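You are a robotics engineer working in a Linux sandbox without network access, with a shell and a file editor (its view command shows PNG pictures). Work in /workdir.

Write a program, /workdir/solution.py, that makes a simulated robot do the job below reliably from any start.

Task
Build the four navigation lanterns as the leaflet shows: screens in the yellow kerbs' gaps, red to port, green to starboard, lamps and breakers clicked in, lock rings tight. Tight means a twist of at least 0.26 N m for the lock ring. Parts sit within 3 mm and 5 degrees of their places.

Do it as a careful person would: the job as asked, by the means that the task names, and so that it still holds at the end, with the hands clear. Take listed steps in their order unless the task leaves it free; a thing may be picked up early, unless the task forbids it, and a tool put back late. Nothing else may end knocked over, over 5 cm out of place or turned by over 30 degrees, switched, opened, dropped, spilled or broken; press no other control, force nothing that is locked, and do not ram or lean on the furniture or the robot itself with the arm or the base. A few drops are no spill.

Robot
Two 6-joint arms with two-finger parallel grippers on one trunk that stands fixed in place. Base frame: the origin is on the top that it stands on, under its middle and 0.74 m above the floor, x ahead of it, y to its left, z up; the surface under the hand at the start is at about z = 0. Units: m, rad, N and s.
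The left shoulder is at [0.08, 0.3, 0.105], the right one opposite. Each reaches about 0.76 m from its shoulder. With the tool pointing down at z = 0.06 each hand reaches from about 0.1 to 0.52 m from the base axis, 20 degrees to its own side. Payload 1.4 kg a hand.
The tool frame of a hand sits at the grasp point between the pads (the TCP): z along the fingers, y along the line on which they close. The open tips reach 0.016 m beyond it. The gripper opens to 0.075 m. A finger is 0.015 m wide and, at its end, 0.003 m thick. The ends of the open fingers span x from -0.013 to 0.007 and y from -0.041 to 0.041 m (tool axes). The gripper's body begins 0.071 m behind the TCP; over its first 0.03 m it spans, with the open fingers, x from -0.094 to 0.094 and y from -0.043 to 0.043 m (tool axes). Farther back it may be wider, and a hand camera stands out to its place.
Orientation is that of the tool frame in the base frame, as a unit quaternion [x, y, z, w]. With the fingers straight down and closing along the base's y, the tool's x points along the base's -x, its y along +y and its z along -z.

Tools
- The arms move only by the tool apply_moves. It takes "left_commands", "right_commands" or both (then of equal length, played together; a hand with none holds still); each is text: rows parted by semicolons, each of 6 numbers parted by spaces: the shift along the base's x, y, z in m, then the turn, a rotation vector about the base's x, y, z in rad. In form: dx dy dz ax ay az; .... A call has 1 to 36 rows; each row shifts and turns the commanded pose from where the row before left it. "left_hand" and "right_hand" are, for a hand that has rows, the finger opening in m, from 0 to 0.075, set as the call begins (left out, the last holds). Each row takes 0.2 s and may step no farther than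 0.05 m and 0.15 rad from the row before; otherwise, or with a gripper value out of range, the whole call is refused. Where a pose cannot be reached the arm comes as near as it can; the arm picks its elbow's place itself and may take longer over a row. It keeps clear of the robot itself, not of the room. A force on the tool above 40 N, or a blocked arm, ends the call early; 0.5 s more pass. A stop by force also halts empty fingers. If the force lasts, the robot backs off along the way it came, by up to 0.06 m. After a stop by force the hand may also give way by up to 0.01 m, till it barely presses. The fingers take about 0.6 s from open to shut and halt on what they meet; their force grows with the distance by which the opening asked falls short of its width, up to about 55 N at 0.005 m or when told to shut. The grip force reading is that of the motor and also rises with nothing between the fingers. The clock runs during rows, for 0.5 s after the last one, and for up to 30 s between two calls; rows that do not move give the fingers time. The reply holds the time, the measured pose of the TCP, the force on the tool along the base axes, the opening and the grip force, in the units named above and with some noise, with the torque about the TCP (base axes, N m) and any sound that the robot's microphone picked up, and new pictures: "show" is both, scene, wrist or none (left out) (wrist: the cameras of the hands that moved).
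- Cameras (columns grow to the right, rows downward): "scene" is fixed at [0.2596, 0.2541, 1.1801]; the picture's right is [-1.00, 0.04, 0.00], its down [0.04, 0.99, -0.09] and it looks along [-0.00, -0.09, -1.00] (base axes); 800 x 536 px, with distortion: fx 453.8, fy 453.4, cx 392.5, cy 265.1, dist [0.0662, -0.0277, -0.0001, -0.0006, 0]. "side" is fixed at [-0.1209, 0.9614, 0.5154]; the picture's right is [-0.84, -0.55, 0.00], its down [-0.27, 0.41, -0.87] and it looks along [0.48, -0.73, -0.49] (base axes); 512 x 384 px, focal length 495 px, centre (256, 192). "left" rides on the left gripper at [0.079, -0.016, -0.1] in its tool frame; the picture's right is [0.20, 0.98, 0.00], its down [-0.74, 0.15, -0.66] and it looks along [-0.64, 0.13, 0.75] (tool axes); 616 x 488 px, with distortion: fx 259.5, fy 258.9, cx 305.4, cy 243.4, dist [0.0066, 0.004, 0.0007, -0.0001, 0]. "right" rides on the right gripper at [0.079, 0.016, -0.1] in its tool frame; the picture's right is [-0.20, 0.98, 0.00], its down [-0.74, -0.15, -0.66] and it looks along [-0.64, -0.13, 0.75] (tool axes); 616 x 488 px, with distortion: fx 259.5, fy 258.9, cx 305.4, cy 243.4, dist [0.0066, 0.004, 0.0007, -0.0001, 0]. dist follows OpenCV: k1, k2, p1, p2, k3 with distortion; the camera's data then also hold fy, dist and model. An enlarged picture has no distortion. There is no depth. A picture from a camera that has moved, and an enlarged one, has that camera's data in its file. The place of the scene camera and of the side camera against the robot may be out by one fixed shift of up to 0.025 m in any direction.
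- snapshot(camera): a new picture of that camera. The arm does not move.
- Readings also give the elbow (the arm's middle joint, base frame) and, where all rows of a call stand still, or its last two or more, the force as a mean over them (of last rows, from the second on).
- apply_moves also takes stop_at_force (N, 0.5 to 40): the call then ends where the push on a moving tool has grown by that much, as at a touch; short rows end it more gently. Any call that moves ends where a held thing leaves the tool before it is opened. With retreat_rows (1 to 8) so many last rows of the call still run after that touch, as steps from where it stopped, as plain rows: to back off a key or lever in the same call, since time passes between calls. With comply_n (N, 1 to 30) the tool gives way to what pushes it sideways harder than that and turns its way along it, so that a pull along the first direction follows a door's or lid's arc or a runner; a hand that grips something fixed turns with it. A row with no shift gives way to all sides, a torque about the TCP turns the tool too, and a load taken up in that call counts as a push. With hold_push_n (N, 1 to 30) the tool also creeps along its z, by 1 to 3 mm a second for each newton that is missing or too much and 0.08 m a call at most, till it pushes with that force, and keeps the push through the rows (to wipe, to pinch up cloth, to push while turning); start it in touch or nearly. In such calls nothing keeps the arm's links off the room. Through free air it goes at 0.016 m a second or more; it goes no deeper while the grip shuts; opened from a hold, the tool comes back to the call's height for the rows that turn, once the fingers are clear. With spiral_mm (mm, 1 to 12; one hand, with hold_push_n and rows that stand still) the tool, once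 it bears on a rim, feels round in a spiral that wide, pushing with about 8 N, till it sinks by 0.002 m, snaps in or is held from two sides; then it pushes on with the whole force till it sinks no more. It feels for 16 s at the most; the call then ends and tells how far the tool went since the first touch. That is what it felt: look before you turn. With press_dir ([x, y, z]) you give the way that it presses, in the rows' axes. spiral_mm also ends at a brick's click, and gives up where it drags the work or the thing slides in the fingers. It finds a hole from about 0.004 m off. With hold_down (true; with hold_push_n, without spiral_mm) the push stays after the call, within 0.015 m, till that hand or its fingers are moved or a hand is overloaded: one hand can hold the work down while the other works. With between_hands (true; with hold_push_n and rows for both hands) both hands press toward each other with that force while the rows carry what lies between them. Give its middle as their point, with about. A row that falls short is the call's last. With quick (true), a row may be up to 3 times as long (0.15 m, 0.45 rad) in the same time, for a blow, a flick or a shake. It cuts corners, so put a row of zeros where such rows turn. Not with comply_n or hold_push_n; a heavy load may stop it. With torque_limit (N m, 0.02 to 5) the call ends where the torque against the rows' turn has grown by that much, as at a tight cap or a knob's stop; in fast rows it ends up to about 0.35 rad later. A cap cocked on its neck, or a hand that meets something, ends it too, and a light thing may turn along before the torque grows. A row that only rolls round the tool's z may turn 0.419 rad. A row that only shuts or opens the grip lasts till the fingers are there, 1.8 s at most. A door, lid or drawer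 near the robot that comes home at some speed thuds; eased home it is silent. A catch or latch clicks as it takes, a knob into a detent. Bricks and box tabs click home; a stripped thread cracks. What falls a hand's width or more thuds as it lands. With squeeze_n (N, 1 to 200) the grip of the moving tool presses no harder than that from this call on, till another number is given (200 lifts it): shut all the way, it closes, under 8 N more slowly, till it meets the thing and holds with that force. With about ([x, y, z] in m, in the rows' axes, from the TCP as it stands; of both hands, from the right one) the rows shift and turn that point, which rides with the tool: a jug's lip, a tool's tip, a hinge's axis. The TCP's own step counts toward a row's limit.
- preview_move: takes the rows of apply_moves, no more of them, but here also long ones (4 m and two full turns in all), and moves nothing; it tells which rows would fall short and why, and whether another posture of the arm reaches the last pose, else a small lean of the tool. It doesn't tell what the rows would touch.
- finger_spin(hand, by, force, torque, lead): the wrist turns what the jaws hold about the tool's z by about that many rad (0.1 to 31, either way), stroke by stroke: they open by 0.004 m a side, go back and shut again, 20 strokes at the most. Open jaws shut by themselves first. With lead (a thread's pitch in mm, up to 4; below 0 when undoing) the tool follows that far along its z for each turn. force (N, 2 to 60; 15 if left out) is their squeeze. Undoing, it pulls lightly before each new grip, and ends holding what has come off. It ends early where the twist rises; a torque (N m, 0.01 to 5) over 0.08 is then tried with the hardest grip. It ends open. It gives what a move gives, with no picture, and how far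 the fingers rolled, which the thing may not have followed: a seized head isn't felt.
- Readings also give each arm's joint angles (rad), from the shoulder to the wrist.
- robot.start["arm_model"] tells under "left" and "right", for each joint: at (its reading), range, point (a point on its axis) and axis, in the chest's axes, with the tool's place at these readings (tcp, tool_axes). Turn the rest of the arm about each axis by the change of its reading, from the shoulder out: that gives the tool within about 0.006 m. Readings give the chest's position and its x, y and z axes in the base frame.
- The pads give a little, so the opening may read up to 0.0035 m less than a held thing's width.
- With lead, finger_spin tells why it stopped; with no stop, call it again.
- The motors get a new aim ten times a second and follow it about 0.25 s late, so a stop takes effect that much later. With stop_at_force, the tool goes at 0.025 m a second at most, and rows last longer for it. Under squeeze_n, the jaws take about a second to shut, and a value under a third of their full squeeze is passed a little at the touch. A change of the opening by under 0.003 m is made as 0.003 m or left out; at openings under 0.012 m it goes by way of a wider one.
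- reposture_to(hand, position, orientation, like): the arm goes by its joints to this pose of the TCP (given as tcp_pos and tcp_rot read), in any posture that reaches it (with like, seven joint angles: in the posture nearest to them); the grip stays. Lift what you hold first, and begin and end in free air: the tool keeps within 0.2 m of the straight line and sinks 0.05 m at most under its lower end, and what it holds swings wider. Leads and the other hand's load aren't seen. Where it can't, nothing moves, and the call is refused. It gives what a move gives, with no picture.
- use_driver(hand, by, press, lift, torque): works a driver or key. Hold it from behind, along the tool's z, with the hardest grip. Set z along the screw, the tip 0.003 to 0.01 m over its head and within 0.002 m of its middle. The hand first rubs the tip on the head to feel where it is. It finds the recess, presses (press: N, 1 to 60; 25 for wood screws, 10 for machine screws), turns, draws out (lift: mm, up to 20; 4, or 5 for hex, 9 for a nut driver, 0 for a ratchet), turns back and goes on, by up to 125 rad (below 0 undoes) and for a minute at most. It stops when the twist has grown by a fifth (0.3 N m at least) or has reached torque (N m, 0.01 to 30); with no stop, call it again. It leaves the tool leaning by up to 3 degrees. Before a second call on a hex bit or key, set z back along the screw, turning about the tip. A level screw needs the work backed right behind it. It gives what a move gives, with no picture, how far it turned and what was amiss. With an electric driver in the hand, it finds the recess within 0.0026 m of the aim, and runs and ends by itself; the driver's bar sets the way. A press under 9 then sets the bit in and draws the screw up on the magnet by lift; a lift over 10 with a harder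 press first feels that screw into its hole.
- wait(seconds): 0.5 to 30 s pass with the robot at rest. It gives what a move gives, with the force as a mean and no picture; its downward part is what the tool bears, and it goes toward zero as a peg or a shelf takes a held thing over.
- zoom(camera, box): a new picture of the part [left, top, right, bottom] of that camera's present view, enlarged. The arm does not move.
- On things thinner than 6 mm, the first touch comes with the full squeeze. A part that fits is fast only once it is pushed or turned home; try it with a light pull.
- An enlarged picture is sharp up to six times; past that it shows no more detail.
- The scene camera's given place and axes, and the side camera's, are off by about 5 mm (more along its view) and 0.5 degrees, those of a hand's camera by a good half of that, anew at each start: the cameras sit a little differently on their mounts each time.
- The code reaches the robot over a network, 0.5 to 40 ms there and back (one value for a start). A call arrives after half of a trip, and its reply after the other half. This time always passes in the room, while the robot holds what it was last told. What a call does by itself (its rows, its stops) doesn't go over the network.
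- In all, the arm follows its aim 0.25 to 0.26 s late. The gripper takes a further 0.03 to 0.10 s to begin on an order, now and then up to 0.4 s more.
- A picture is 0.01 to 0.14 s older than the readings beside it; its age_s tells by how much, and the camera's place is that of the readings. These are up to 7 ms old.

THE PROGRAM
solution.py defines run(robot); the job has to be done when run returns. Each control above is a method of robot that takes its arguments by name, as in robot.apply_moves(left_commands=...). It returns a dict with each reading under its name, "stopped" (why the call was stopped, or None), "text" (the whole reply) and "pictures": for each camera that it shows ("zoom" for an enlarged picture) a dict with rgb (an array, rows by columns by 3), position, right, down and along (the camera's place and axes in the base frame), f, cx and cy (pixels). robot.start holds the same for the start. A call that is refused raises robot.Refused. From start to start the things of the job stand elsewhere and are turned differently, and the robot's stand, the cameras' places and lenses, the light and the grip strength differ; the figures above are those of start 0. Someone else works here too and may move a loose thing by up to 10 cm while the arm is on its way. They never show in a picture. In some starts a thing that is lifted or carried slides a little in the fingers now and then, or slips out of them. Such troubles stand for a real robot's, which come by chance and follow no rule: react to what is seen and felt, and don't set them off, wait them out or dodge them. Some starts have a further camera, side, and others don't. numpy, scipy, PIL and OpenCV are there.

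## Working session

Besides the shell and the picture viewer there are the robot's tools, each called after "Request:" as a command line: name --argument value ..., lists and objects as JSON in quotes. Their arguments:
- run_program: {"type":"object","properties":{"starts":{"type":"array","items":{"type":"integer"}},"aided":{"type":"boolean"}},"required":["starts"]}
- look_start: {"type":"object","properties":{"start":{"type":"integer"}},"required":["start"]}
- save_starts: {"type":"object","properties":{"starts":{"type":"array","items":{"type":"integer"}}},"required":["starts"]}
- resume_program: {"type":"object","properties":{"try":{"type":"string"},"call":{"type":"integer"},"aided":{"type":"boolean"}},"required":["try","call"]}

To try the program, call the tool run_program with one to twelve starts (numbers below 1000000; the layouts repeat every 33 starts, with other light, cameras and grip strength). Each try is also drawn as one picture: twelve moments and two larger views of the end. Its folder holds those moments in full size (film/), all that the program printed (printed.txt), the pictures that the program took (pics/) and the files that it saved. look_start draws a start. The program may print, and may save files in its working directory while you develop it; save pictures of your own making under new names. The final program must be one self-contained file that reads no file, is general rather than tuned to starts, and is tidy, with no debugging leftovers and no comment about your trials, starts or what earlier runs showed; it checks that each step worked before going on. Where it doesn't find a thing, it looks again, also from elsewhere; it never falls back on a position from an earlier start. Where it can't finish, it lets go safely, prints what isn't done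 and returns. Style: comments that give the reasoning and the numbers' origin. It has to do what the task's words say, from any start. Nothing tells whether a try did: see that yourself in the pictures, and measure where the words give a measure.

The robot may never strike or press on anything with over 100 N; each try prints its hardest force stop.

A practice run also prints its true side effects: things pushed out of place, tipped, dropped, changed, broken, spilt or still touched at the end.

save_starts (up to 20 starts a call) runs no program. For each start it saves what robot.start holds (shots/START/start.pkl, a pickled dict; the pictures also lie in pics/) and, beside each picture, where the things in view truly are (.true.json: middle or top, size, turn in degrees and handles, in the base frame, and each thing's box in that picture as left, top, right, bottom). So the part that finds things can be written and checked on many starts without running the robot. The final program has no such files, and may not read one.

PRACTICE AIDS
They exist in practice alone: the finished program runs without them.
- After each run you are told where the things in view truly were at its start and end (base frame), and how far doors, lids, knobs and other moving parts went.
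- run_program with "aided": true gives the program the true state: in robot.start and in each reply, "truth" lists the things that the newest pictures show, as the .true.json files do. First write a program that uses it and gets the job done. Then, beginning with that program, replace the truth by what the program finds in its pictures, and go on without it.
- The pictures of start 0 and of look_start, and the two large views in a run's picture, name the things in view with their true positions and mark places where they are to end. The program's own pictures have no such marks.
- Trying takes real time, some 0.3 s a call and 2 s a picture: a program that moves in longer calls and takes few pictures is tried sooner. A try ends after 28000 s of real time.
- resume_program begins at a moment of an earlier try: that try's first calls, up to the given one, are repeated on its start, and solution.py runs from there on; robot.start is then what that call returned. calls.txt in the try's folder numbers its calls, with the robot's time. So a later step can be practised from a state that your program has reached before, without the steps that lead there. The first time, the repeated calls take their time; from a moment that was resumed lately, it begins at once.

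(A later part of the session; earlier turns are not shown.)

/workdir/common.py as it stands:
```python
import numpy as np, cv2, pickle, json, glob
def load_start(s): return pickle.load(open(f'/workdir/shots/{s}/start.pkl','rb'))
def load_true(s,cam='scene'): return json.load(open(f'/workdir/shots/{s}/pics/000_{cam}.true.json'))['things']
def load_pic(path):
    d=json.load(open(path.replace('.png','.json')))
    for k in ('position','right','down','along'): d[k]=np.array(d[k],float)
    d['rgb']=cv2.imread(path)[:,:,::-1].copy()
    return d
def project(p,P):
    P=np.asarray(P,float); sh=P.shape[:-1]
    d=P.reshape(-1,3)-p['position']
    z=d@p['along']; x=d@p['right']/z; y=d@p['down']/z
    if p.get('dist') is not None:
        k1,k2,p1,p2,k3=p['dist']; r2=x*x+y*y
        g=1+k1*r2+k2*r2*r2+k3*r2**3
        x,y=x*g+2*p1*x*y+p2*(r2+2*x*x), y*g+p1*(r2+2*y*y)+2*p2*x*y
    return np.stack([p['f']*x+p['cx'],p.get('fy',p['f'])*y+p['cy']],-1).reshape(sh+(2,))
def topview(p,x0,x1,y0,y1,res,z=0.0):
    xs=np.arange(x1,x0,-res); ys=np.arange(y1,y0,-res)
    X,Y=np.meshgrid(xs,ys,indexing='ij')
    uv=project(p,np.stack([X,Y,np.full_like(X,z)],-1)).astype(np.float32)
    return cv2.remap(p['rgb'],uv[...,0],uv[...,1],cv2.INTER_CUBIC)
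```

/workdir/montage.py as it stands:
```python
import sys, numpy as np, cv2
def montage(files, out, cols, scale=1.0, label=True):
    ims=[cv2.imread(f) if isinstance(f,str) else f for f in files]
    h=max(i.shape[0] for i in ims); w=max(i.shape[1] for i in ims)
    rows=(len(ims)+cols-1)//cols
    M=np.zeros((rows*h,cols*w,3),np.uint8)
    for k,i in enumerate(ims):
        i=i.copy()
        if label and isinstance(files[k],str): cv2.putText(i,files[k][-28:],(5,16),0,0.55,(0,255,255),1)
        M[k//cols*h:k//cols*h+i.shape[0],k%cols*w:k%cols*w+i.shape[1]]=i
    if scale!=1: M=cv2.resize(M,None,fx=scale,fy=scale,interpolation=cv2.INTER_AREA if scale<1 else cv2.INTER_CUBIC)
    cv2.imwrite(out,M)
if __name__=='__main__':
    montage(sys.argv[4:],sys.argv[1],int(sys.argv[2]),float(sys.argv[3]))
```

View /workdir/runs/003_start0/film.png

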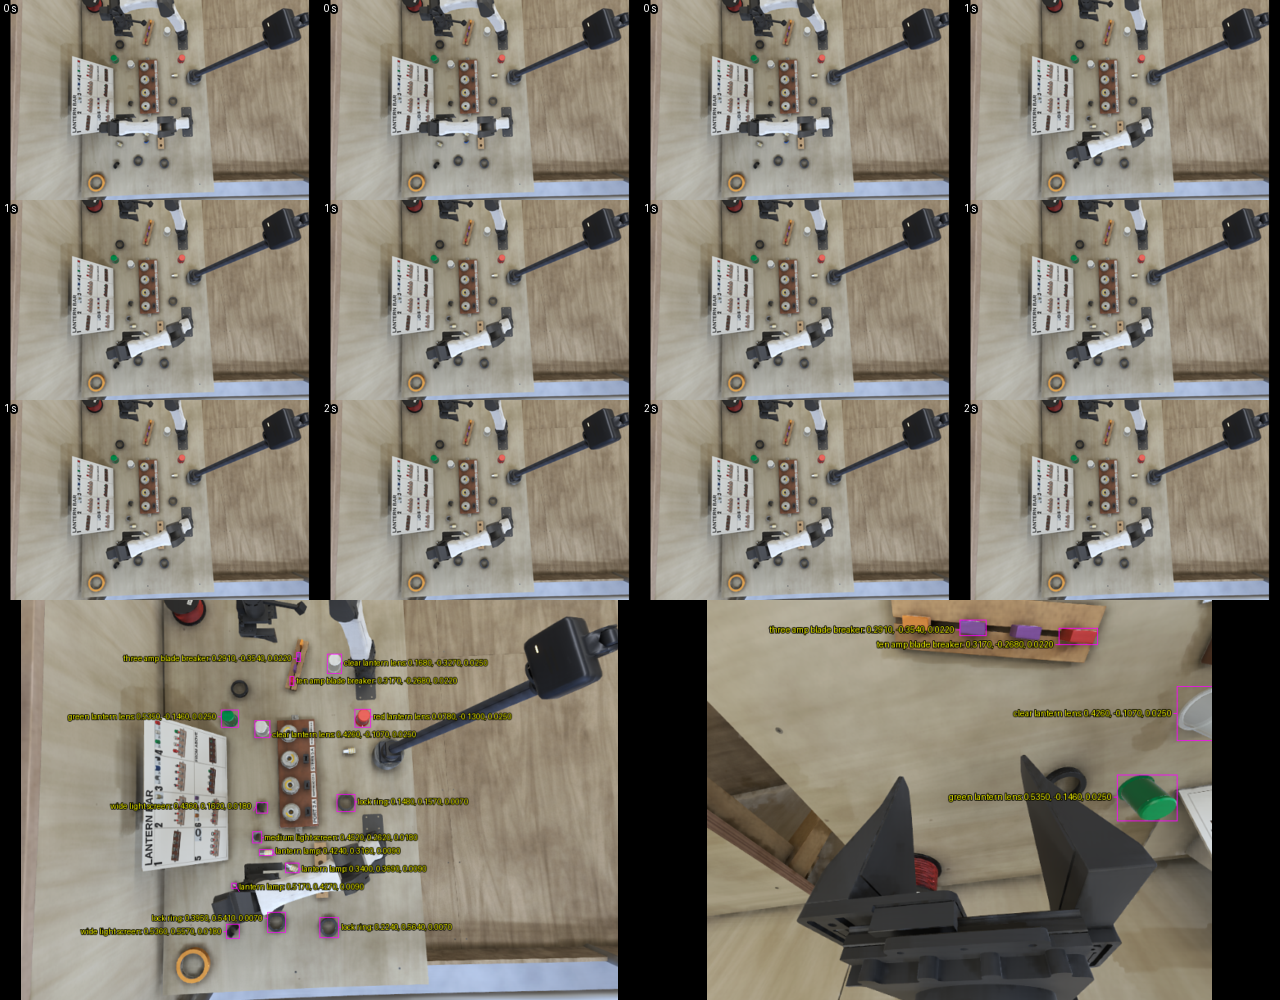

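```bash
cd /workdir; cat > kin.py <<'E'
import numpy as np
from scipy.spatial.transform import Rotation as Rot
def rotv(v): return Rot.from_rotvec(v).as_matrix()
class Chain:
    def __init__(s,m,chest):
        k=[0,1,3,4,5,6]
        s.at=np.array(m['at'])[k]; s.pt=np.array(m['point'])[k]+chest; s.ax=np.array(m['axis'])[k]
        s.ax/=np.linalg.norm(s.ax,axis=1)[:,None]
        s.rng=np.array(m['range'])[k]; s.tcp=np.array(m['tcp'])+chest
        s.R=Rot.from_matrix(np.array(m['tool_axes']).T).as_matrix()
    def fk(s,q,full=False):
        R=np.eye(3);t=np.zeros(3);P=[];A=[]
        for i in range(6):
            P.append(R@s.pt[i]+t);A.append(R@s.ax[i])
            Q=rotv(s.ax[i]*(q[i]-s.at[i]))
            t=t+R@(s.pt[i]-Q@s.pt[i]); R=R@Q
        if full: return R@s.tcp+t,R@s.R,np.array(P),np.array(A)
        return R@s.tcp+t,R@s.R
E
python3 - <<'E'
from common import *
from kin import *
np.set_printoptions(precision=4,suppress=True,linewidth=150)
for s in (0,9,15):
  st=load_start(s)
  for h in ('left','right'):
    c=Chain(st['arm_model'][h],np.array([0,0,.105]))
    p,R,P,A=c.fk([0,0,np.pi/2,np.pi/2,np.pi/2,0],True)
    if s==0: print(h,p,'\n',R,'\n',P,'\n',A)
    else: print(p)
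# camera error from boxes
from scipy.optimize import least_squares
def pts(t):
    c=np.array(t['centre']);a=np.linspace(0,2*np.pi,48)
    if 'lens' in t['name']:
        return np.vstack([c+np.c_[r*np.cos(a),r*np.sin(a),0*a+z] for r,z in((.024,-.025),(.021,.025))])
    if 'ring' in t['name']:
        return np.vstack([c+np.c_[r*np.cos(a),r*np.sin(a),0*a+z] for r,z in((.029,-.007),(.029,.007))])
    return None
for cam in ('scene','side','left','right'):
  for s in range(12):
    st=load_start(s);p=st['pictures'][cam];H,W=p['rgb'].shape[:2]
    T=[t for t in load_true(s,cam) if 'box' in t and t['box'][0]>1 and t['box'][1]>1 and t['box'][2]<W-2 and t['box'][3]<H-2]
    if len(T)<2: continue
    d=[]
    for t in T:
        b=t['box'];u=np.array([(b[0]+b[2])/2,(b[1]+b[3])/2])
        q=pts(t)
        if q is None: v=project(p,t['centre'])
        else: w=project(p,q); v=(w.min(0)+w.max(0))/2
        d.append(u-v)
    d=np.array(d);print(cam,s,len(T),np.median(d,0),d.std(0))
E
```

```text
left [0.281  0.3    0.1888] 
 [[-1.      0.0001  0.0001]
 [ 0.0001  1.      0.    ]
 [-0.0001  0.     -1.    ]] 
 [[0.06   0.3    0.0641]
 [0.08   0.2999 0.105 ]
 [0.0799 0.2999 0.3691]
 [0.325  0.3    0.429 ]
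 [0.3644 0.3    0.355 ]
 [0.325  0.3    0.3198]] 
 [[ 0.      0.     -1.    ]
 [ 0.      1.      0.    ]
 [ 0.      1.     -0.    ]
 [ 0.      1.     -0.    ]
 [ 1.     -0.      0.0001]
 [-0.0001 -0.      1.    ]]
right [ 0.281  -0.3     0.1888] 
 [[-1.      0.     -0.0001]
 [ 0.      1.      0.0001]
 [ 0.0001  0.0001 -1.    ]] 
 [[ 0.06   -0.3     0.0641]
 [ 0.08   -0.2999  0.105 ]
 [ 0.08   -0.2999  0.369 ]
 [ 0.325  -0.3     0.429 ]
 [ 0.3644 -0.3     0.355 ]
 [ 0.325  -0.3     0.3198]] 
 [[ 0.      0.      1.    ]
 [ 0.      1.      0.    ]
 [ 0.      1.      0.    ]
 [ 0.      1.      0.    ]
 [-1.      0.      0.0001]
 [-0.0001  0.0001 -1.    ]]
[0.281  0.3    0.1887]
[ 0.281  -0.3     0.1887]
[0.281  0.3    0.1888]
[ 0.281  -0.3     0.1887]
scene 0 14 [-0.3407  3.0079] [0.8286 2.9428]
scene 1 16 [-7.6015 -2.017 ] [2.8279 1.3438]
scene 2 16 [0.3157 0.6535] [2.7895 1.8229]
scene 3 16 [ 3.9189 -4.3266] [1.4417 2.3854]
scene 4 15 [ 1.2956 -2.6136] [1.438  1.3629]
scene 5 16 [ 3.36   -6.2406] [3.5166 1.1444]
scene 6 16 [ 0.7135 -8.6238] [0.6206 1.1496]
scene 7 16 [ 0.948  -3.6189] [2.1222 1.2552]
scene 8 16 [-1.0994  4.1293] [2.3781 1.8289]
scene 9 16 [ 0.0678 -0.7531] [2.1966 2.5721]
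scene 10 16 [-2.4015 -4.4411] [1.9753 1.4842]
scene 11 15 [0.044  1.0271] [2.4063 1.8275]
side 0 15 [-0.4107 -4.2562] [1.5285 1.2893]
side 1 15 [ 0.2881 -7.9709] [0.5801 2.0002]
side 2 15 [ 1.5058 -3.0051] [1.069  0.6656]
side 3 15 [ 1.2108 -7.7153] [2.6126 1.3017]
side 4 14 [ 1.767  -5.6827] [3.3743 0.8506]
side 5 14 [ 0.6982 -7.5643] [0.8372 0.8927]
side 6 16 [ 0.9072 -5.4127] [1.5543 0.6714]
side 7 14 [ 0.1051 -5.2726] [1.6626 0.6605]
side 8 15 [-2.0249 -6.7412] [1.9839 2.8021]
side 9 16 [ 1.3023 -5.6185] [0.9462 1.09  ]
side 10 14 [-0.9837 -6.3847] [0.9234 2.8562]
side 11 16 [ 1.5127 -4.8152] [1.1931 1.272 ]
left 0 6 [1.605  5.3538] [5.2007 2.3036]
left 1 3 [ 5.3876 -3.4859] [2.3064 6.9374]
left 2 3 [  8.4874 -14.6467] [5.7442 3.3751]
left 3 4 [-0.9319 19.8465] [ 3.7194 12.4307]
left 4 5 [-5.1776  5.7964] [5.4365 6.1666]
left 6 3 [-3.2806 -6.082 ] [2.1666 0.8001]
left 8 6 [18.7233 -9.3086] [7.7222 8.1343]
left 9 5 [18.2219  8.6187] [5.9132 1.7175]
left 11 3 [8.4249 6.8132] [4.3992 6.661 ]
right 1 4 [ 3.2824 -7.7177] [11.8296  7.3323]
right 3 3 [ 0.517  -5.4525] [1.3857 1.3221]
right 4 3 [-11.1667 -11.8094] [4.2309 2.7481]
right 5 2 [ 2.7163 -5.6186] [0.5129 1.6252]
right 6 2 [-5.8373  2.9022] [5.5249 2.586 ]
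right 7 2 [10.2339 14.027 ] [ 8.0997 11.4135]
right 8 2 [-5.8851  4.6578] [1.0608 3.1377]
right 10 4 [-6.2705 -6.6474] [4.225  0.8446]
```

```bash
cd /workdir; cat > solution.py <<'E'
import numpy as np
from scipy.spatial.transform import Rotation as Rot
np.set_printoptions(precision=4,suppress=True,linewidth=170)
def rows(d,n): return ';'.join(' '.join(f'{v/n:.6f}' for v in d) for _ in range(n))
def run(robot):
    r=robot.start
    cmd=np.array(r['left_tcp_pos']); 
    def mv(d,n=1,pad=0,**k):
        nonlocal cmd,r
        d=list(d)+[0]*(6-len(d))
        c=rows(d,n)+';0 0 0 0 0 0'*pad
        r=robot.apply_moves(left_commands=c,**k); cmd=cmd+np.array(d[:3])
        e=(Rot.from_quat(r['left_tcp_rot'])*Rot.from_quat([0,1,0,0]).inv()).as_rotvec()
        print(r['clock'],np.array(d)*1000,'err',(np.array(r['left_tcp_pos'])-cmd)*1000,'rot',np.degrees(e).round(2),'F',r['left_ft_force'],np.array(r['left_joint angles'])[[0,1,3,4,5,6]],r['stopped'])
    for i in range(3): mv([0,0,0])
    mv([0,0,0],5)
    mv([-0.04,0,0],2); mv([0,0,0]); mv([0,0,0],5)
    for ax in range(3):
        for sg in (1,-1):
            for i in range(8):
                d=[0,0,0];d[ax]=sg*0.001
                mv(d)
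    for ax in range(3):
        for sg in (1,-1):
            d=[0,0,0];d[ax]=sg*0.02
            mv(d,2); mv([0,0,0],3)
    for ax in range(3,6):
        for sg in (1,-1,-1,1):
            d=[0]*6;d[ax]=sg*0.03
            mv(d,1)
    print(r['text'])
    print(robot.wait(seconds=3)['text'])
    robot.zoom(camera='side',box=[100,20,300,170])
    robot.zoom(camera='side',box=[260,140,350,210])
    robot.zoom(camera='side',box=[170,170,260,260])
    robot.zoom(camera='side',box=[340,80,460,170])
E
```

```text
(no output)
```

Request:
run_program --starts '[0]'

```text
start 0: the program ran to its end; ended at 68 s after 84 calls; force stops 0; side effects: none; picture: runs/004_start0/film.png
truly, at the start (base frame, m): wide light screen middle [0.436, 0.162, 0.018], turned -22.0 degrees; red lantern lens middle [0.078, -0.13, 0.025], turned -29.0 degrees; narrow light screen middle [0.336, 0.421, 0.018], turned 101.0 degrees; clear lantern lens middle [0.168, -0.327, 0.025], turned -142.0 degrees; medium light screen middle [0.452, 0.262, 0.018], turned -5.0 degrees; clear lantern lens middle [0.426, -0.107, 0.025], turned 179.0 degrees; wide light screen middle [0.536, 0.557, 0.018], turned -36.0 degrees; green lantern lens middle [0.535, -0.146, 0.025], turned -108.0 degrees; lantern lamp middle [0.424, 0.316, 0.009], turned -1.0 degrees; lock ring middle [0.148, 0.157, 0.007], turned -25.0 degrees; three amp blade breaker middle [0.291, -0.354, 0.022], turned -107.0 degrees; lantern lamp middle [0.517, 0.427, 0.009], turned -28.0 degrees; lock ring middle [0.224, 0.564, 0.007], turned 78.0 degrees; ten amp blade breaker middle [0.317, -0.268, 0.022], turned -107.0 degrees; lantern lamp middle [0.34, 0.369, 0.009], turned -29.0 degrees; lock ring middle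 [0.395, 0.541, 0.007], turned 125.0 degrees
truly, at the end (base frame, m): wide light screen middle [0.436, 0.162, 0.018], turned -22.0 degrees; red lantern lens middle [0.078, -0.13, 0.025], turned -29.0 degrees; narrow light screen middle [0.336, 0.421, 0.018], turned 101.0 degrees; clear lantern lens middle [0.168, -0.327, 0.025], turned -142.0 degrees; medium light screen middle [0.452, 0.262, 0.018], turned -5.0 degrees; clear lantern lens middle [0.426, -0.107, 0.025], turned 179.0 degrees; wide light screen middle [0.536, 0.557, 0.018], turned -36.0 degrees; green lantern lens middle [0.535, -0.146, 0.025], turned -108.0 degrees; lantern lamp middle [0.424, 0.316, 0.009], turned -1.0 degrees; lock ring middle [0.148, 0.157, 0.007], turned -25.0 degrees; three amp blade breaker middle [0.291, -0.354, 0.022], turned -107.0 degrees; lantern lamp middle [0.517, 0.427, 0.009], turned -28.0 degrees; lock ring middle [0.224, 0.564, 0.007], turned 78.0 degrees; ten amp blade breaker middle [0.317, -0.268, 0.022], turned -107.0 degrees; lantern lamp middle [0.34, 0.369, 0.009], turned -29.0 degrees; lock ring middle [0.395, 0.541, 0.007], turned 125.0 degrees
 1.5] [0.005 0.29  1.571 1.307 1.566 0.003] None
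60.4 [  0.   0.   0.   0. -30.   0.] err [ 0.1  0.5 -0.4] rot [-0.34 -0.11 -0.11] F [2.2, 0.2, 0.7] [0.005 0.265 1.592 1.283 1.566 0.003] None
61.3 [ 0.  0.  0.  0. 30.  0.] err [-0.1  0.   0.3] rot [-0.34  1.15  0.  ] F [-6.0, 0.2, -2.5] [0.009 0.286 1.567 1.309 1.566 0.007] None
62.0 [ 0.  0.  0.  0.  0. 30.] err [ 0.1 -0.1 -0.2] rot [-0.46  1.26  1.37] F [5.0, -0.1, 1.7] [0.003 0.288 1.566 1.311 1.564 0.028] None
62.8 [  0.   0.   0.   0.   0. -30.] err [ 0.1  0.6 -0.4] rot [-0.34  1.38  0.34] F [-1.3, -0.7, 0.2] [0.005 0.29  1.566 1.311 1.566 0.01 ] None
63.5 [  0.   0.   0.   0.   0. -30.] err [ 0.2  0.6 -0.3] rot [-0.34  1.37 -1.26] F [0.1, 0.2, 0.6] [ 0.009  0.29   1.566  1.311  1.566 -0.014] None
64.2 [ 0.  0.  0.  0.  0. 30.] err [ 0.2  0.3 -0.3] rot [-0.34  1.38 -0.23] F [0.1, 0.5, -0.1] [0.007 0.29  1.566 1.311 1.566 0.002] None
clock: 64.2
left_tcp_pos: [0.3576, 0.2968, 0.1078]
left_tcp_rot: [0.002, 1.0, -0.003, -0.012]
left_ft_force: [0.1, 0.5, -0.1]
left_moment: [-0.02, 0.02, -0.05]
left_gripper_width: 0.0749
left_finger_force: 0.1
left_joint angles: [0.007, 0.29, 0.0, 1.566, 1.311, 1.566, 0.002]
left_elbow: [0.1549, 0.299, 0.3579]
right_tcp_pos: [0.3972, -0.2965, 0.1191]
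right_tcp_rot: [-0.001, 1.0, 0.002, -0.018]
right_ft_force: [0.9, -0.5, -0.6]
right_moment: [-0.01, -0.01, -0.01]
right_gripper_width: 0.0749
right_finger_force: 0.0
right_joint angles: [0.007, 0.464, 0.0, 1.281, 1.433, 1.566, 0.005]
right_elbow: [0.198, -0.299, 0.3411]
left joints allow a turn about the tool's z of: [2.094, -2.094]
chest position: [-0.0001, -0.0001, 0.1047]
chest axes: [[1.0, 0.0, 0.0], [0.0, 1.0, 0.0], [0.0, 0.0, 1.0]]
clock: 67.8
left_tcp_pos: [0.3576, 0.2968, 0.1078]
left_tcp_rot: [0.002, 1.0, -0.003, -0.012]
left_ft_force: [0.4, 0.8, 0.1]
left_mean force: [-0.06, 0.15, 0.13]
left_moment: [0.02, -0.02, 0.03]
left_gripper_width: 0.0749
left_finger_force: 0.1
left_joint angles: [0.007, 0.29, 0.0, 1.566, 1.311, 1.566, 0.002]
left_elbow: [0.1549, 0.299, 0.3579]
right_tcp_pos: [0.3972, -0.2965, 0.1191]
right_tcp_rot: [-0.001, 1.0, 0.002, -0.018]
right_ft_force: [0.4, -0.1, -0.6]
right_mean force: [-0.04, -0.05, -0.03]
right_moment: [0.02, -0.06, 0.02]
right_gripper_width: 0.0749
right_finger_force: 0.0
right_joint angles: [0.007, 0.464, 0.0, 1.281, 1.433, 1.566, 0.005]
right_elbow: [0.198, -0.299, 0.3411]
chest position: [-0.0001, -0.0001, 0.1047]
chest axes: [[1.0, 0.0, 0.0], [0.0, 1.0, 0.0], [0.0, 0.0, 1.0]]
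```

```bash
cd /workdir; head -78 runs/004_start0/printed.txt | sed 's/  */ /g; s/None//; s/ 0\. 0\. 0\.\]/]/' | cut -c1-135; python3 montage.py tmp/a.png 2 1 runs/004_start0/pics/*zoom.png
```

```text
0.8 [0 0 0 0 0 0] err [ 0.1 -0.3 -0.1] rot [-0.34 1.38 -0.11] F [-0.1, 0.6, 0.3] [0.007 0.45 1.342 1.372 1.566 0.005] 
1.5 [0 0 0 0 0 0] err [ 0.1 -0.3 -0.1] rot [-0.34 1.38 -0.11] F [0.6, -0.1, -0.1] [0.007 0.45 1.342 1.372 1.566 0.005] 
2.3 [0 0 0 0 0 0] err [ 0.1 -0.3 -0.1] rot [-0.34 1.38 -0.11] F [0.2, -0.2, -0.8] [0.007 0.45 1.342 1.372 1.566 0.005] 
3.8 [0 0 0 0 0 0] err [ 0.1 -0.3 -0.1] rot [-0.34 1.38 -0.11] F [-0.5, 0.2, 0.4] [0.007 0.45 1.342 1.372 1.566 0.005] 
4.7 [-40. 0. 0.] err [ 0.1 -0.1 -0.3] rot [-0.34 1.72 -0.11] F [5.0, 0.0, 2.3] [0.009 0.295 1.559 1.318 1.566 0.007] 
5.5 [0 0 0 0 0 0] err [ 0.1 -0.1 -0.8] rot [-0.34 1.83 -0.11] F [1.8, 0.0, 0.7] [0.009 0.295 1.56 1.316 1.566 0.007] 
7.0 [0 0 0 0 0 0] err [ 0.1 -0.1 -0.8] rot [-0.34 1.83 -0.11] F [2.0, -0.3, 0.7] [0.009 0.295 1.56 1.316 1.566 0.007] 
7.8 [1. 0. 0.] err [-0.9 0.1 -1.2] rot [-0.34 1.83 -0.11] F [1.4, 1.1, 0.0] [0.009 0.297 1.56 1.316 1.566 0.007] 
8.5 [1. 0. 0.] err [-1.6 0. -1. ] rot [-0.34 1.72 -0.11] F [-0.7, 0.6, -1.0] [0.009 0.297 1.56 1.316 1.566 0.007] 
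9.2 [1. 0. 0.] err [-0.7 0. 0.7] rot [-0.34 1.38 -0.11] F [-0.9, 0.5, -0.5] [0.009 0.297 1.552 1.316 1.566 0.007] 
10.0 [1. 0. 0.] err [-1.1 -0.1 0.2] rot [-0.34 1.38 -0.11] F [-2.2, -0.4, -0.1] [0.009 0.3 1.55 1.316 1.566 0.007] 
10.7 [1. 0. 0.] err [-0.7 0.4 0.6] rot [-0.34 1.15 -0.11] F [-1.5, -0.9, -0.3] [0.007 0.304 1.545 1.316 1.566 0.005] 
11.5 [1. 0. 0.] err [-0.9 0.5 0.1] rot [-0.34 1.26 0. ] F [1.1, -1.6, 0.4] [0.007 0.307 1.539 1.316 1.566 0.005] 
12.2 [1. 0. 0.] err [-0.7 0.4 0.3] rot [-0.23 1.15 0. ] F [-4.0, -0.6, -2.4] [0.005 0.311 1.534 1.318 1.566 0.005] 
13.0 [1. 0. 0.] err [-0.6 0.1 0.6] rot [-0.23 1.15 -0.11] F [-3.3, -0.2, -0.6] [0.009 0.314 1.529 1.318 1.566 0.005] 
13.7 [-1. 0. 0.] err [0.2 0.7 0. ] rot [-0.23 1.15 0. ] F [-2.9, -1.3, -1.1] [0.005 0.314 1.531 1.318 1.566 0.005] 
14.4 [-1. 0. 0.] err [1.2 0.2 0. ] rot [-0.23 1.15 -0.11] F [-0.2, -0.8, 1.5] [0.007 0.314 1.531 1.318 1.566 0.005] 
15.2 [-1. 0. 0.] err [ 0.5 0.4 -1.1] rot [-0.34 1.6 -0.11] F [2.1, -0.7, 1.0] [0.007 0.314 1.538 1.318 1.566 0.005] 
15.9 [-1. 0. 0.] err [ 0.6 0.2 -1.2] rot [-0.34 1.72 -0.11] F [1.7, 0.1, 1.2] [0.007 0.311 1.543 1.318 1.566 0.005] 
16.7 [-1. 0. 0.] err [ 0.7 0. -1.2] rot [-0.34 1.72 -0.11] F [1.6, -0.8, 1.5] [0.009 0.309 1.546 1.316 1.566 0.005] 
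17.4 [-1. 0. 0.] err [ 0.7 -0.1 -1.4] rot [-0.34 1.72 -0.11] F [2.2, -0.7, 0.4] [0.009 0.305 1.55 1.316 1.566 0.007] 
18.1 [-1. 0. 0.] err [ 0.7 0.1 -1. ] rot [-0.34 1.72 -0.11] F [1.5, 0.3, 0.8] [0.009 0.302 1.555 1.316 1.566 0.007] 
18.9 [-1. 0. 0.] err [ 0.4 -0.1 -0.7] rot [-0.34 1.72 -0.11] F [2.6, 0.4, 0.4] [0.009 0.297 1.56 1.316 1.566 0.007] 
19.6 [0. 1. 0.] err [ 0.4 -0.6 -0.7] rot [-0.34 1.83 -0.11] F [2.2, 0.6, -0.1] [0.007 0.297 1.56 1.316 1.566 0.005] 
20.4 [0. 1. 0.] err [ 0.2 -0.9 -0.7] rot [-0.23 1.72 -0.11] F [2.2, 0.2, 0.6] [0.005 0.297 1.56 1.316 1.566 0.003] 
21.1 [0. 1. 0.] err [ 0.5 -0.8 -0.8] rot [-0.23 1.72 0. ] F [1.0, -0.2, 0.0] [0.002 0.297 1.56 1.316 1.566 0.002] 
21.9 [0. 1. 0.] err [ 0.3 -0.7 -0.7] rot [-0.23 1.72 0. ] F [2.4, -0.5, 0.6] [-0.002 0.297 1.56 1.316 1.566 -0.002] 
22.6 [0. 1. 0.] err [ 0.3 -0.5 -0.7] rot [-0.23 1.72 0. ] F [1.4, -0.7, 0.7] [-0.005 0.297 1.56 1.316 1.566 -0.005] 
23.4 [0. 1. 0.] err [ 0.5 -0.4 -0.8] rot [-0.23 1.72 0. ] F [1.5, -0.7, 0.1] [-0.009 0.297 1.56 1.316 1.566 -0.009] 
24.1 [0. 1. 0.] err [ 0.5 -1.5 -0.8] rot [-0.23 1.72 0. ] F [1.3, -1.0, -0.2] [-0.009 0.297 1.56 1.316 1.566 -0.009] 
24.8 [0. 1. 0.] err [ 0.3 -1.3 -0.9] rot [-0.23 1.72 0. ] F [2.3, -1.0, 0.0] [-0.012 0.297 1.56 1.316 1.566 -0.012] 
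25.6 [ 0. -1. 0.] err [ 0.3 -0.7 -0.8] rot [-0.23 1.72 0. ] F [2.7, 0.5, -0.1] [-0.01 0.297 1.56 1.316 1.566 -0.01 ] 
26.3 [ 0. -1. 0.] err [ 0.3 0.1 -0.8] rot [-0.23 1.72 -0.11] F [1.5, 0.1, 0.7] [-0.01 0.297 1.56 1.316 1.566 -0.01 ] 
27.1 [ 0. -1. 0.] err [ 0.3 0.4 -0.9] rot [-0.23 1.72 -0.11] F [2.5, -0.4, 0.4] [-0.007 0.297 1.56 1.316 1.566 -0.009] 
27.8 [ 0. -1. 0.] err [ 0.3 1. -0.9] rot [-0.23 1.72 -0.11] F [1.5, 0.4, 0.9] [-0.007 0.297 1.56 1.316 1.566 -0.009] 
28.5 [ 0. -1. 0.] err [ 0.3 1.4 -0.8] rot [-0.23 1.72 -0.11] F [2.4, 0.3, 1.6] [-0.005 0.297 1.56 1.316 1.566 -0.007] 
29.3 [ 0. -1. 0.] err [ 0.3 0.9 -0.8] rot [-0.34 1.83 -0.11] F [1.8, -0.1, 0.8] [ 0. 0.297 1.56 1.316 1.566 -0.002] 
30.0 [ 0. -1. 0.] err [ 0.4 0.7 -0.8] rot [-0.34 1.72 -0.11] F [1.7, 0.0, 0.6] [0.003 0.297 1.56 1.316 1.566 0.002] 
30.8 [ 0. -1. 0.] err [ 0.3 0.9 -0.9] rot [-0.34 1.72 -0.11] F [1.4, 0.1, 0.6] [0.005 0.297 1.56 1.316 1.566 0.003] 
31.5 [0. 0. 1.] err [ 0.1 0.9 -1.8] rot [-0.34 1.83 -0.11] F [0.8, -0.5, -0.8] [0.005 0.297 1.56 1.316 1.566 0.003] 
32.2 [0. 0. 1.] err [-0.2 0.9 -2.6] rot [-0.34 1.95 -0.11] F [0.4, 0.3, -0.9] [0.005 0.295 1.56 1.318 1.566 0.003] 
33.0 [0. 0. 1.] err [-0.7 1. -2.6] rot [-0.34 1.95 -0.11] F [0.1, 0.5, -1.0] [0.005 0.293 1.559 1.321 1.566 0.003] 
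33.7 [0. 0. 1.] err [-0.2 0.7 -3.3] rot [-0.34 1.72 -0.11] F [-0.3, 1.2, -0.8] [0.005 0.293 1.557 1.321 1.566 0.003] 
34.5 [0. 0. 1.] err [ 0. 0.7 -1.8] rot [-0.34 1.72 -0.11] F [-4.8, 0.3, -2.1] [0.005 0.295 1.548 1.33 1.566 0.003] 
35.2 [0. 0. 1.] err [-0.4 0.9 -2.4] rot [-0.34 1.83 -0.11] F [-4.8, 0.3, -3.3] [0.005 0.293 1.545 1.333 1.566 0.003] 
36.0 [0. 0. 1.] err [ 0.4 0.8 -1.9] rot [-0.34 1.6 -0.11] F [-0.5, 0.1, -0.9] [0.005 0.293 1.539 1.337 1.566 0.003] 
36.7 [0. 0. 1.] err [-0.3 0.9 -2. ] rot [-0.34 1.72 -0.11] F [-0.4, -0.6, -1.5] [0.005 0.293 1.536 1.342 1.566 0.003] 
37.5 [ 0. 0. -1.] err [ 0.1 0.9 -1.1] rot [-0.34 1.6 -0.11] F [1.1, 0.1, 0.4] [0.005 0.293 1.536 1.34 1.566 0.003] 
38.2 [ 0. 0. -1.] err [ 0.6 0.8 -0.7] rot [-0.34 1.6 -0.11] F [1.9, -0.5, 0.4] [0.005 0.293 1.539 1.337 1.566 0.003] 
38.9 [ 0. 0. -1.] err [0.6 0.7 0. ] rot [-0.34 1.6 -0.11] F [1.6, -0.4, 0.4] [0.005 0.293 1.539 1.335 1.566 0.003] 
39.7 [ 0. 0. -1.] err [-0.7 0.7 -1.2] rot [-0.34 1.72 -0.11] F [0.7, 1.4, 1.1] [0.005 0.291 1.55 1.33 1.566 0.003] 
40.4 [ 0. 0. -1.] err [ 0.1 0.7 -0.5] rot [-0.34 1.6 -0.11] F [0.7, 0.2, 1.4] [0.007 0.291 1.552 1.326 1.566 0.003] 
41.2 [ 0. 0. -1.] err [ 0. 0.6 -0.6] rot [-0.34 1.6 -0.11] F [2.3, -0.1, 1.0] [0.007 0.291 1.557 1.321 1.566 0.003] 
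41.9 [ 0. 0. -1.] err [-0.3 0.5 -1.1] rot [-0.34 1.72 -0.11] F [-2.4, 0.5, -1.4] [0.007 0.293 1.56 1.318 1.566 0.003] 
42.6 [ 0. 0. -1.] err [-0.1 0.4 -0.6] rot [-0.34 1.6 -0.11] F [-3.6, 0.8, -1.2] [0.007 0.293 1.564 1.314 1.566 0.003] 
43.6 [20. 0. 0.] err [-0.1 0.8 0.4] rot [-0.34 1.15 -0.11] F [-3.7, 0.1, -1.0] [0.005 0.363 1.463 1.335 1.566 0.003] 
44.7 [0 0 0 0 0 0] err [0.1 0.8 0.4] rot [-0.34 1.15 -0.11] F [-2.2, 0.1, -1.3] [0.005 0.363 1.463 1.333 1.566 0.003] 
45.8 [-20. 0. 0.] err [-0.2 0.3 -0.9] rot [-0.34 1.72 -0.11] F [6.2, -0.2, 1.6] [0.007 0.293 1.564 1.312 1.566 0.005] 
46.9 [0 0 0 0 0 0] err [-0.6 0.6 -1.2] rot [-0.34 1.83 -0.11] F [0.9, 1.2, 0.9] [0.005 0.293 1.564 1.314 1.566 0.003] 
47.9 [ 0. 20. 0.] err [-1.2 -0.3 -1.2] rot [-0.34 1.83 -0.11] F [-2.5, -0.5, -1.6] [-0.049 0.293 1.566 1.314 1.567 -0.051] 
49.0 [0 0 0 0 0 0] err [-1.1 -0.4 -1.1] rot [-0.34 1.83 0. ] F [0.4, -0.7, -1.2] [-0.049 0.293 1.566 1.314 1.567 -0.049] 
49.9 [ 0. -20. 0.] err [-0.6 1. -1.1] rot [-0.34 1.83 -0.11] F [0.7, 0.1, 0.2] [0.005 0.293 1.566 1.314 1.566 0.003] 
51.1 [0 0 0 0 0 0] err [-0.6 0.9 -1.2] rot [-0.34 1.83 -0.11] F [0.0, 0.4, 0.3] [0.005 0.293 1.566 1.314 1.566 0.003] 
52.0 [ 0. 0. 20.] err [-0.4 0.8 -2.2] rot [-0.34 1.72 -0.11] F [2.8, 0.2, -0.4] [0.005 0.291 1.492 1.388 1.566 0.003] 
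53.2 [0 0 0 0 0 0] err [-0.3 0.7 -2.4] rot [-0.34 1.72 -0.11] F [-0.2, 0.5, -1.1] [0.005 0.291 1.492 1.386 1.566 0.003] 
54.1 [ 0. 0. -20.] err [ 0.5 0.9 -0.4] rot [-0.34 1.49 -0.11] F [2.0, 0.0, 0.7] [0.005 0.291 1.562 1.314 1.566 0.003] 
55.2 [0 0 0 0 0 0] err [ 0.3 0.8 -0.4] rot [-0.34 1.49 -0.11] F [1.1, 0.5, 0.5] [0.005 0.293 1.562 1.314 1.566 0.003] 
56.0 [ 0. 0. 0. 30. 0. 0.] err [ 0.2 0.6 -0.4] rot [ 1.03 1.49 -0.11] F [0.5, 0.7, 0.3] [0.017 0.293 1.562 1.314 1.588 0.016] 
56.7 [ 0. 0. 0. -30. 0. 0.] err [ 0.4 -0.8 -0.7] rot [-0.11 1.26 0. ] F [5.6, -0.9, 1.7] [0.01 0.29 1.567 1.307 1.569 0.01 ] 
57.5 [ 0. 0. 0. -30. 0. 0.] err [-0.4 -0.3 -0.8] rot [-1.72 1.6 -0.11] F [-1.3, -0.8, -1.4] [-0.003 0.291 1.567 1.312 1.541 -0.005] 
58.2 [ 0. 0. 0. 30. 0. 0.] err [-0.1 1. -0.7] rot [-0.23 1.6 -0.11] F [-4.1, 0.1, -1.4] [0.005 0.291 1.564 1.312 1.567 0.003] 
59.0 [ 0. 0. 0. 0. 30. 0.] err [-0.7 0.9 0.4] rot [-0.34 2.86 -0.11] F [-1.4, -0.6, -0.5] [0.005 0.311 1.541 1.34 1.566 0.003] 
59.7 [ 0. 0. 0. 0. -30. 0.] err [-0.2 0.7 -1.6] rot [-0.34 1.49 -0.11] F [4.3, 1.0, 1.5] [0.005 0.29 1.571 1.307 1.566 0.003] 
60.4 [ 0. 0. 0. 0. -30. 0.] err [ 0.1 0.5 -0.4] rot [-0.34 -0.11 -0.11] F [2.2, 0.2, 0.7] [0.005 0.265 1.592 1.283 1.566 0.003] 
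61.3 [ 0. 0. 0. 0. 30. 0.] err [-0.1 0. 0.3] rot [-0.34 1.15 0. ] F [-6.0, 0.2, -2.5] [0.009 0.286 1.567 1.309 1.566 0.007] 
62.0 [ 0. 0. 0. 0. 0. 30.] err [ 0.1 -0.1 -0.2] rot [-0.46 1.26 1.37] F [5.0, -0.1, 1.7] [0.003 0.288 1.566 1.311 1.564 0.028] 
62.8 [ 0. 0. 0. 0. 0. -30.] err [ 0.1 0.6 -0.4] rot [-0.34 1.38 0.34] F [-1.3, -0.7, 0.2] [0.005 0.29 1.566 1.311 1.566 0.01 ] 
63.5 [ 0. 0. 0. 0. 0. -30.] err [ 0.2 0.6 -0.3] rot [-0.34 1.37 -1.26] F [0.1, 0.2, 0.6] [ 0.009 0.29 1.566 1.311 1.566 -0.014] 
```

View /workdir/tmp/a.png

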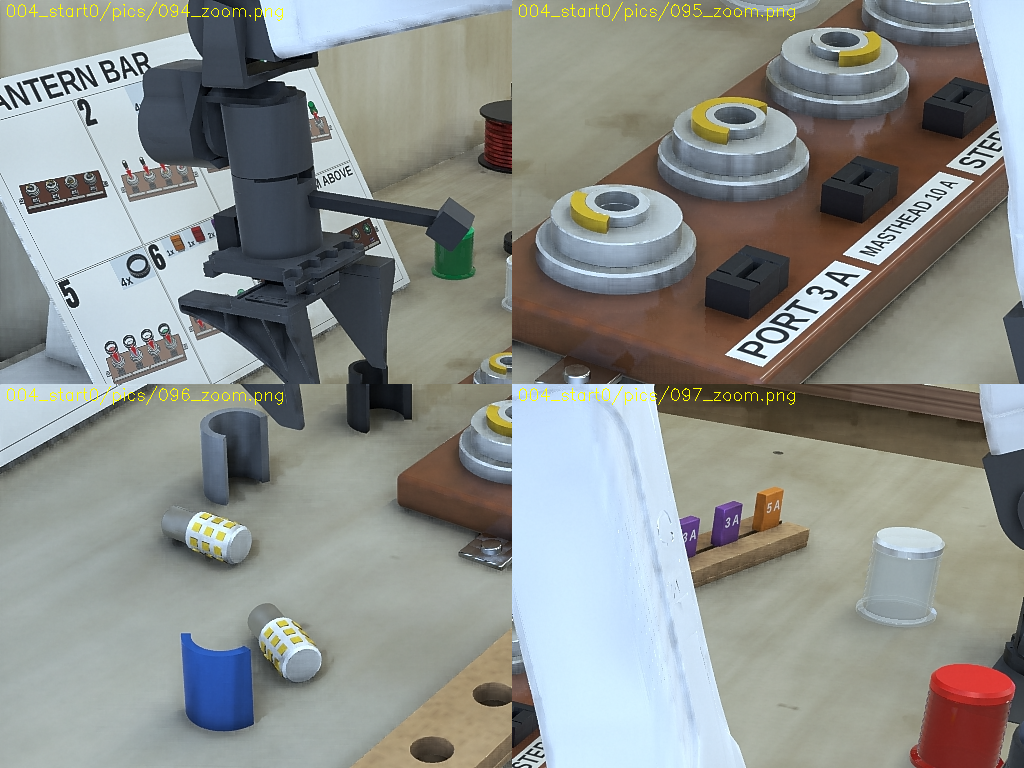

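```bash
cd /workdir; cat > lib0.py <<'E'
import numpy as np, pickle
from scipy.spatial.transform import Rotation as Rot
np.set_printoptions(precision=4,suppress=True,linewidth=170)
def rot(v): return Rot.from_rotvec(v).as_matrix()
def Rx(a): return rot([a,0,0])
def Ry(a): return rot([0,a,0])
def Rz(a): return rot([0,0,a])
def logr(R): return Rot.from_matrix(R).as_rotvec()
DOWN=np.diag([-1.,1,-1])
BASE={'left':np.array([.06,.3,0]),'right':np.array([.06,-.3,0])}
L1=.264;L2=np.hypot(.245,.06);A2=np.arctan2(.06,.245);L3=.074;WR=np.array([-.044,0,-.1662])
LO=np.array([-2.58,-1.535,.035,-1.535,-1.535,-2.059]);HI=np.array([2.58,2.059,3.054,1.535,1.535,2.059])
def fk(h,q):
    Z=Rz(q[0]);a=q[1];b=a+q[2]-np.pi/2;c=b+q[3]-np.pi/2
    w=np.array([.02+L1*np.sin(a)+L2*np.cos(b-A2)-L3*np.sin(c),0,.105+L1*np.cos(a)-L2*np.sin(b-A2)-L3*np.cos(c)])
    R=Z@Ry(c)@Rx(q[4])@Rz(q[5])@DOWN
    return BASE[h]+Z@w-R@WR,R
def ik(h,p,R):
    w=p+R@WR-BASE[h];y=np.arctan2(w[1],w[0])
    c,t,s=Rot.from_matrix(Rz(-y)@R@DOWN).as_euler('YXZ')
    r=np.hypot(w[0],w[1])-.02+L3*np.sin(c);z=w[2]-.105+L3*np.cos(c);d=np.hypot(r,z)
    if d>L1+L2-1e-3 or d<.05: return None
    a=np.arctan2(r,z)-np.arccos((L1*L1+d*d-L2*L2)/(2*L1*d))
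    e=np.pi-np.arccos((L1*L1+L2*L2-d*d)/(2*L1*L2))+A2
    return np.array([y,a,e,c+np.pi-a-e,t,s])
def okq(q,m=0.0): return q is not None and (q>LO+m).all() and (q<HI-m).all()
def joints(r,h):
    j=r[h+'_joint angles'];s=1 if h=='left' else -1
    return np.array([-s*j[0],j[1],j[3],j[4],s*(j[5]-np.pi/2),s*j[6]])
class Dev:
    def __init__(s,robot):
        s.robot=robot;s.r=robot.start;s.cmd={h:s.pose(h) for h in BASE};s.log=[]
    def pose(s,h): return np.array(s.r[h+'_tcp_pos']),Rot.from_quat(s.r[h+'_tcp_rot']).as_matrix()
    def send(s,h,path,pad=0,grip=None,**k):
        rows=[];p,R=s.cmd[h]
        for p2,R2 in path:
            n=max(1,int(np.ceil(max(np.linalg.norm(p2-p)/.045,np.linalg.norm(logr(R2@R.T))/.14))))
            rows+=[np.r_[p2-p,logr(R2@R.T)]/n]*n;p,R=p2,R2
        rows+=[np.zeros(6)]*pad
        s.cmd[h]=(p,R)
        while rows:
            a={h+'_commands':';'.join(' '.join(f'{v:.6f}' for v in x) for x in rows[:36])};rows=rows[36:]
            if grip is not None:a[h+'_hand']=grip
            s.r=s.robot.apply_moves(**a,**k)
            if s.r['stopped'] or 'reach' in s.r['text']: print('STOP',s.r['text']);s.cmd[h]=s.pose(h);break
        return s.r
    def line(s,h,p,R=None,n=1,**k):
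        p0,R0=s.cmd[h];R=R0 if R is None else R;p=np.array(p,float);w=logr(R@R0.T)
        return s.send(h,[(p0+(p-p0)*t,rot(w*t)@R0) for t in np.linspace(0,1,n+1)[1:]],**k)
    def go(s,h,p,R,**k):
        q=ik(h,np.array(p,float),R)
        if not okq(q): print('unreachable',h,p,q);return None
        return s.goq(h,q,**k)
    def goq(s,h,q,**k):
        q0=ik(h,*s.cmd[h]);n=int(np.abs(q-q0).max()/.09)+1
        return s.send(h,[fk(h,q0+(q-q0)*t) for t in np.linspace(0,1,n+1)[1:]],**k)
    def shot(s,h,box=None,tag=''):
        z=s.robot.snapshot(camera=h) if box is None else s.robot.zoom(camera=h,box=[int(b) for b in box])
        p=list(z['pictures'].values())[0]
        s.log.append(dict(cam=h,tag=tag,pic=p,r={k:v for k,v in s.r.items() if k!='pictures'},truth=z.get('truth')))
        return p
    def save(s): pickle.dump(s.log,open('log.pkl','wb'))
def uvof(p,P):
    d=np.array(P)-p['position']; z=d@p['along']
    return np.array([p['f']*(d@p['right'])/z+p['cx'],p['f']*(d@p['down'])/z+p['cy']])
E
cat > exp.py <<'E'
def run(robot):
    d=Dev(robot);rng=np.random.default_rng(1)
    park={'left':np.array([1.2,-.2,1.3,1.3,0,0]),'right':np.array([-1.2,-.2,1.3,1.3,0,0])}
    for h in BASE: d.goq(h,park[h])
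    sc=d.shot('scene')
    for P in [(0.31,0.14,0.02),(0.31,-0.04,0.02),(0.45,0.2,0),(0.45,-.12,0),(0.3,-.32,0),(0.33,.38,0),(.15,.1,0),(.12,-.15,0)]:
        u,v=uvof(sc,P);d.shot('scene',[u-66,v-44,u+66,v+44])
    for h in BASE:
        k=0
        while k<30:
            y=rng.uniform(-.05,.25) if h=='left' else rng.uniform(-.15,.1)
            p=np.array([rng.uniform(.29,.36),y,rng.uniform(.09,.12)])
            R=rot(np.r_[rng.normal(0,.15,2),0])@Rz(rng.uniform(-np.pi,np.pi))@DOWN
            q=ik(h,p,R)
            if not okq(q,.02): continue
            q0=ik(h,*d.cmd[h])
            if min(fk(h,q0+(q-q0)*t)[0][2] for t in np.linspace(0,1,10))<.085: continue
            d.goq(h,q,pad=1);d.shot(h);d.shot(h,[150,0,460,245]);k+=1
        d.goq(h,park[h])
    d.save()
E
cat lib0.py exp.py > solution.py; python3 - <<'E'
from lib0 import *
from common import *
st=load_start(0)
for h in BASE:
    q=joints(st,h);p,R=fk(h,q);print(p,st[h+'_tcp_pos'],logr(R@Rot.from_quat(st[h+'_tcp_rot']).as_matrix().T),q,ik(h,p,R))
print(fk('left',np.array([1.2,-.2,1.3,1.3,0,0])))
E
```

```text
[0.3976 0.2966 0.1084] [0.3974, 0.2965, 0.1081] [ 0.0013 -0.0016  0.    ] [-0.007   0.45    1.342   1.372  -0.0048  0.005 ] [-0.007   0.45    1.342   1.372  -0.0048  0.005 ]
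[ 0.3971 -0.2967  0.1193] [0.3972, -0.2967, 0.1192] [-0.0005  0.0004 -0.0001] [ 0.007   0.464   1.281   1.433   0.0038 -0.007 ] [ 0.007   0.464   1.281   1.433   0.0038 -0.007 ]
(array([0.1645, 0.5689, 0.3215]), array([[-0.2672, -0.932 ,  0.2448],
       [-0.6873,  0.3624,  0.6296],
       [-0.6755,  0.    , -0.7374]]))
```

Request:
run_program --starts '[0]'

```text
start 0: the program ran to its end; ended at 263 s after 195 calls; force stops 0; side effects: none; picture: runs/005_start0/film.png
truly, at the start (base frame, m): wide light screen middle [0.436, 0.162, 0.018], turned -22.0 degrees; red lantern lens middle [0.078, -0.13, 0.025], turned -29.0 degrees; narrow light screen middle [0.336, 0.421, 0.018], turned 101.0 degrees; clear lantern lens middle [0.168, -0.327, 0.025], turned -142.0 degrees; medium light screen middle [0.452, 0.262, 0.018], turned -5.0 degrees; clear lantern lens middle [0.426, -0.107, 0.025], turned 179.0 degrees; wide light screen middle [0.536, 0.557, 0.018], turned -36.0 degrees; green lantern lens middle [0.535, -0.146, 0.025], turned -108.0 degrees; lantern lamp middle [0.424, 0.316, 0.009], turned -1.0 degrees; lock ring middle [0.148, 0.157, 0.007], turned -25.0 degrees; three amp blade breaker middle [0.291, -0.354, 0.022], turned -107.0 degrees; lantern lamp middle [0.517, 0.427, 0.009], turned -28.0 degrees; lock ring middle [0.224, 0.564, 0.007], turned 78.0 degrees; ten amp blade breaker middle [0.317, -0.268, 0.022], turned -107.0 degrees; lantern lamp middle [0.34, 0.369, 0.009], turned -29.0 degrees; lock ring middle [0.395, 0.541, 0.007], turned 125.0 degrees
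truly, at the end (base frame, m): wide light screen middle [0.436, 0.162, 0.018], turned -22.0 degrees; red lantern lens middle [0.078, -0.13, 0.025], turned -29.0 degrees; narrow light screen middle [0.336, 0.421, 0.018], turned 101.0 degrees; clear lantern lens middle [0.168, -0.327, 0.025], turned -142.0 degrees; medium light screen middle [0.452, 0.262, 0.018], turned -5.0 degrees; clear lantern lens middle [0.426, -0.107, 0.025], turned 179.0 degrees; wide light screen middle [0.536, 0.557, 0.018], turned -36.0 degrees; green lantern lens middle [0.535, -0.146, 0.025], turned -108.0 degrees; lantern lamp middle [0.424, 0.316, 0.009], turned -1.0 degrees; lock ring middle [0.148, 0.157, 0.007], turned -25.0 degrees; three amp blade breaker middle [0.291, -0.354, 0.022], turned -107.0 degrees; lantern lamp middle [0.517, 0.427, 0.009], turned -28.0 degrees; lock ring middle [0.224, 0.564, 0.007], turned 78.0 degrees; ten amp blade breaker middle [0.317, -0.268, 0.022], turned -107.0 degrees; lantern lamp middle [0.34, 0.369, 0.009], turned -29.0 degrees; lock ring middle [0.395, 0.541, 0.007], turned 125.0 degrees
```

```bash
cd /workdir; ls runs/005_start0; du -sh runs/005_start0; df -h . | tail -1; cat runs/005_start0/printed.txt | head; ls runs/005_start0/pics | wc -l; python3 - <<'E'
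import glob
from montage import montage
f=sorted(glob.glob('runs/005_start0/pics/*.png'))
print(f[:20])
montage(f[13:19],'tmp/a.png',2)
E
```

```text
calls.txt
film
film.png
log.pkl
pics
printed.txt
solution.py
173M	runs/005_start0
/dev/vda        252G  1.8G   80G   3% /
266
['runs/005_start0/pics/000_left.png', 'runs/005_start0/pics/000_right.png', 'runs/005_start0/pics/000_scene.png', 'runs/005_start0/pics/000_side.png', 'runs/005_start0/pics/004_scene.png', 'runs/005_start0/pics/005_zoom.png', 'runs/005_start0/pics/006_zoom.png', 'runs/005_start0/pics/007_zoom.png', 'runs/005_start0/pics/008_zoom.png', 'runs/005_start0/pics/009_zoom.png', 'runs/005_start0/pics/010_zoom.png', 'runs/005_start0/pics/011_zoom.png', 'runs/005_start0/pics/012_zoom.png', 'runs/005_start0/pics/014_left.png', 'runs/005_start0/pics/015_zoom.png', 'runs/005_start0/pics/018_left.png', 'runs/005_start0/pics/019_zoom.png', 'runs/005_start0/pics/021_left.png', 'runs/005_start0/pics/022_zoom.png', 'runs/005_start0/pics/024_left.png']
```

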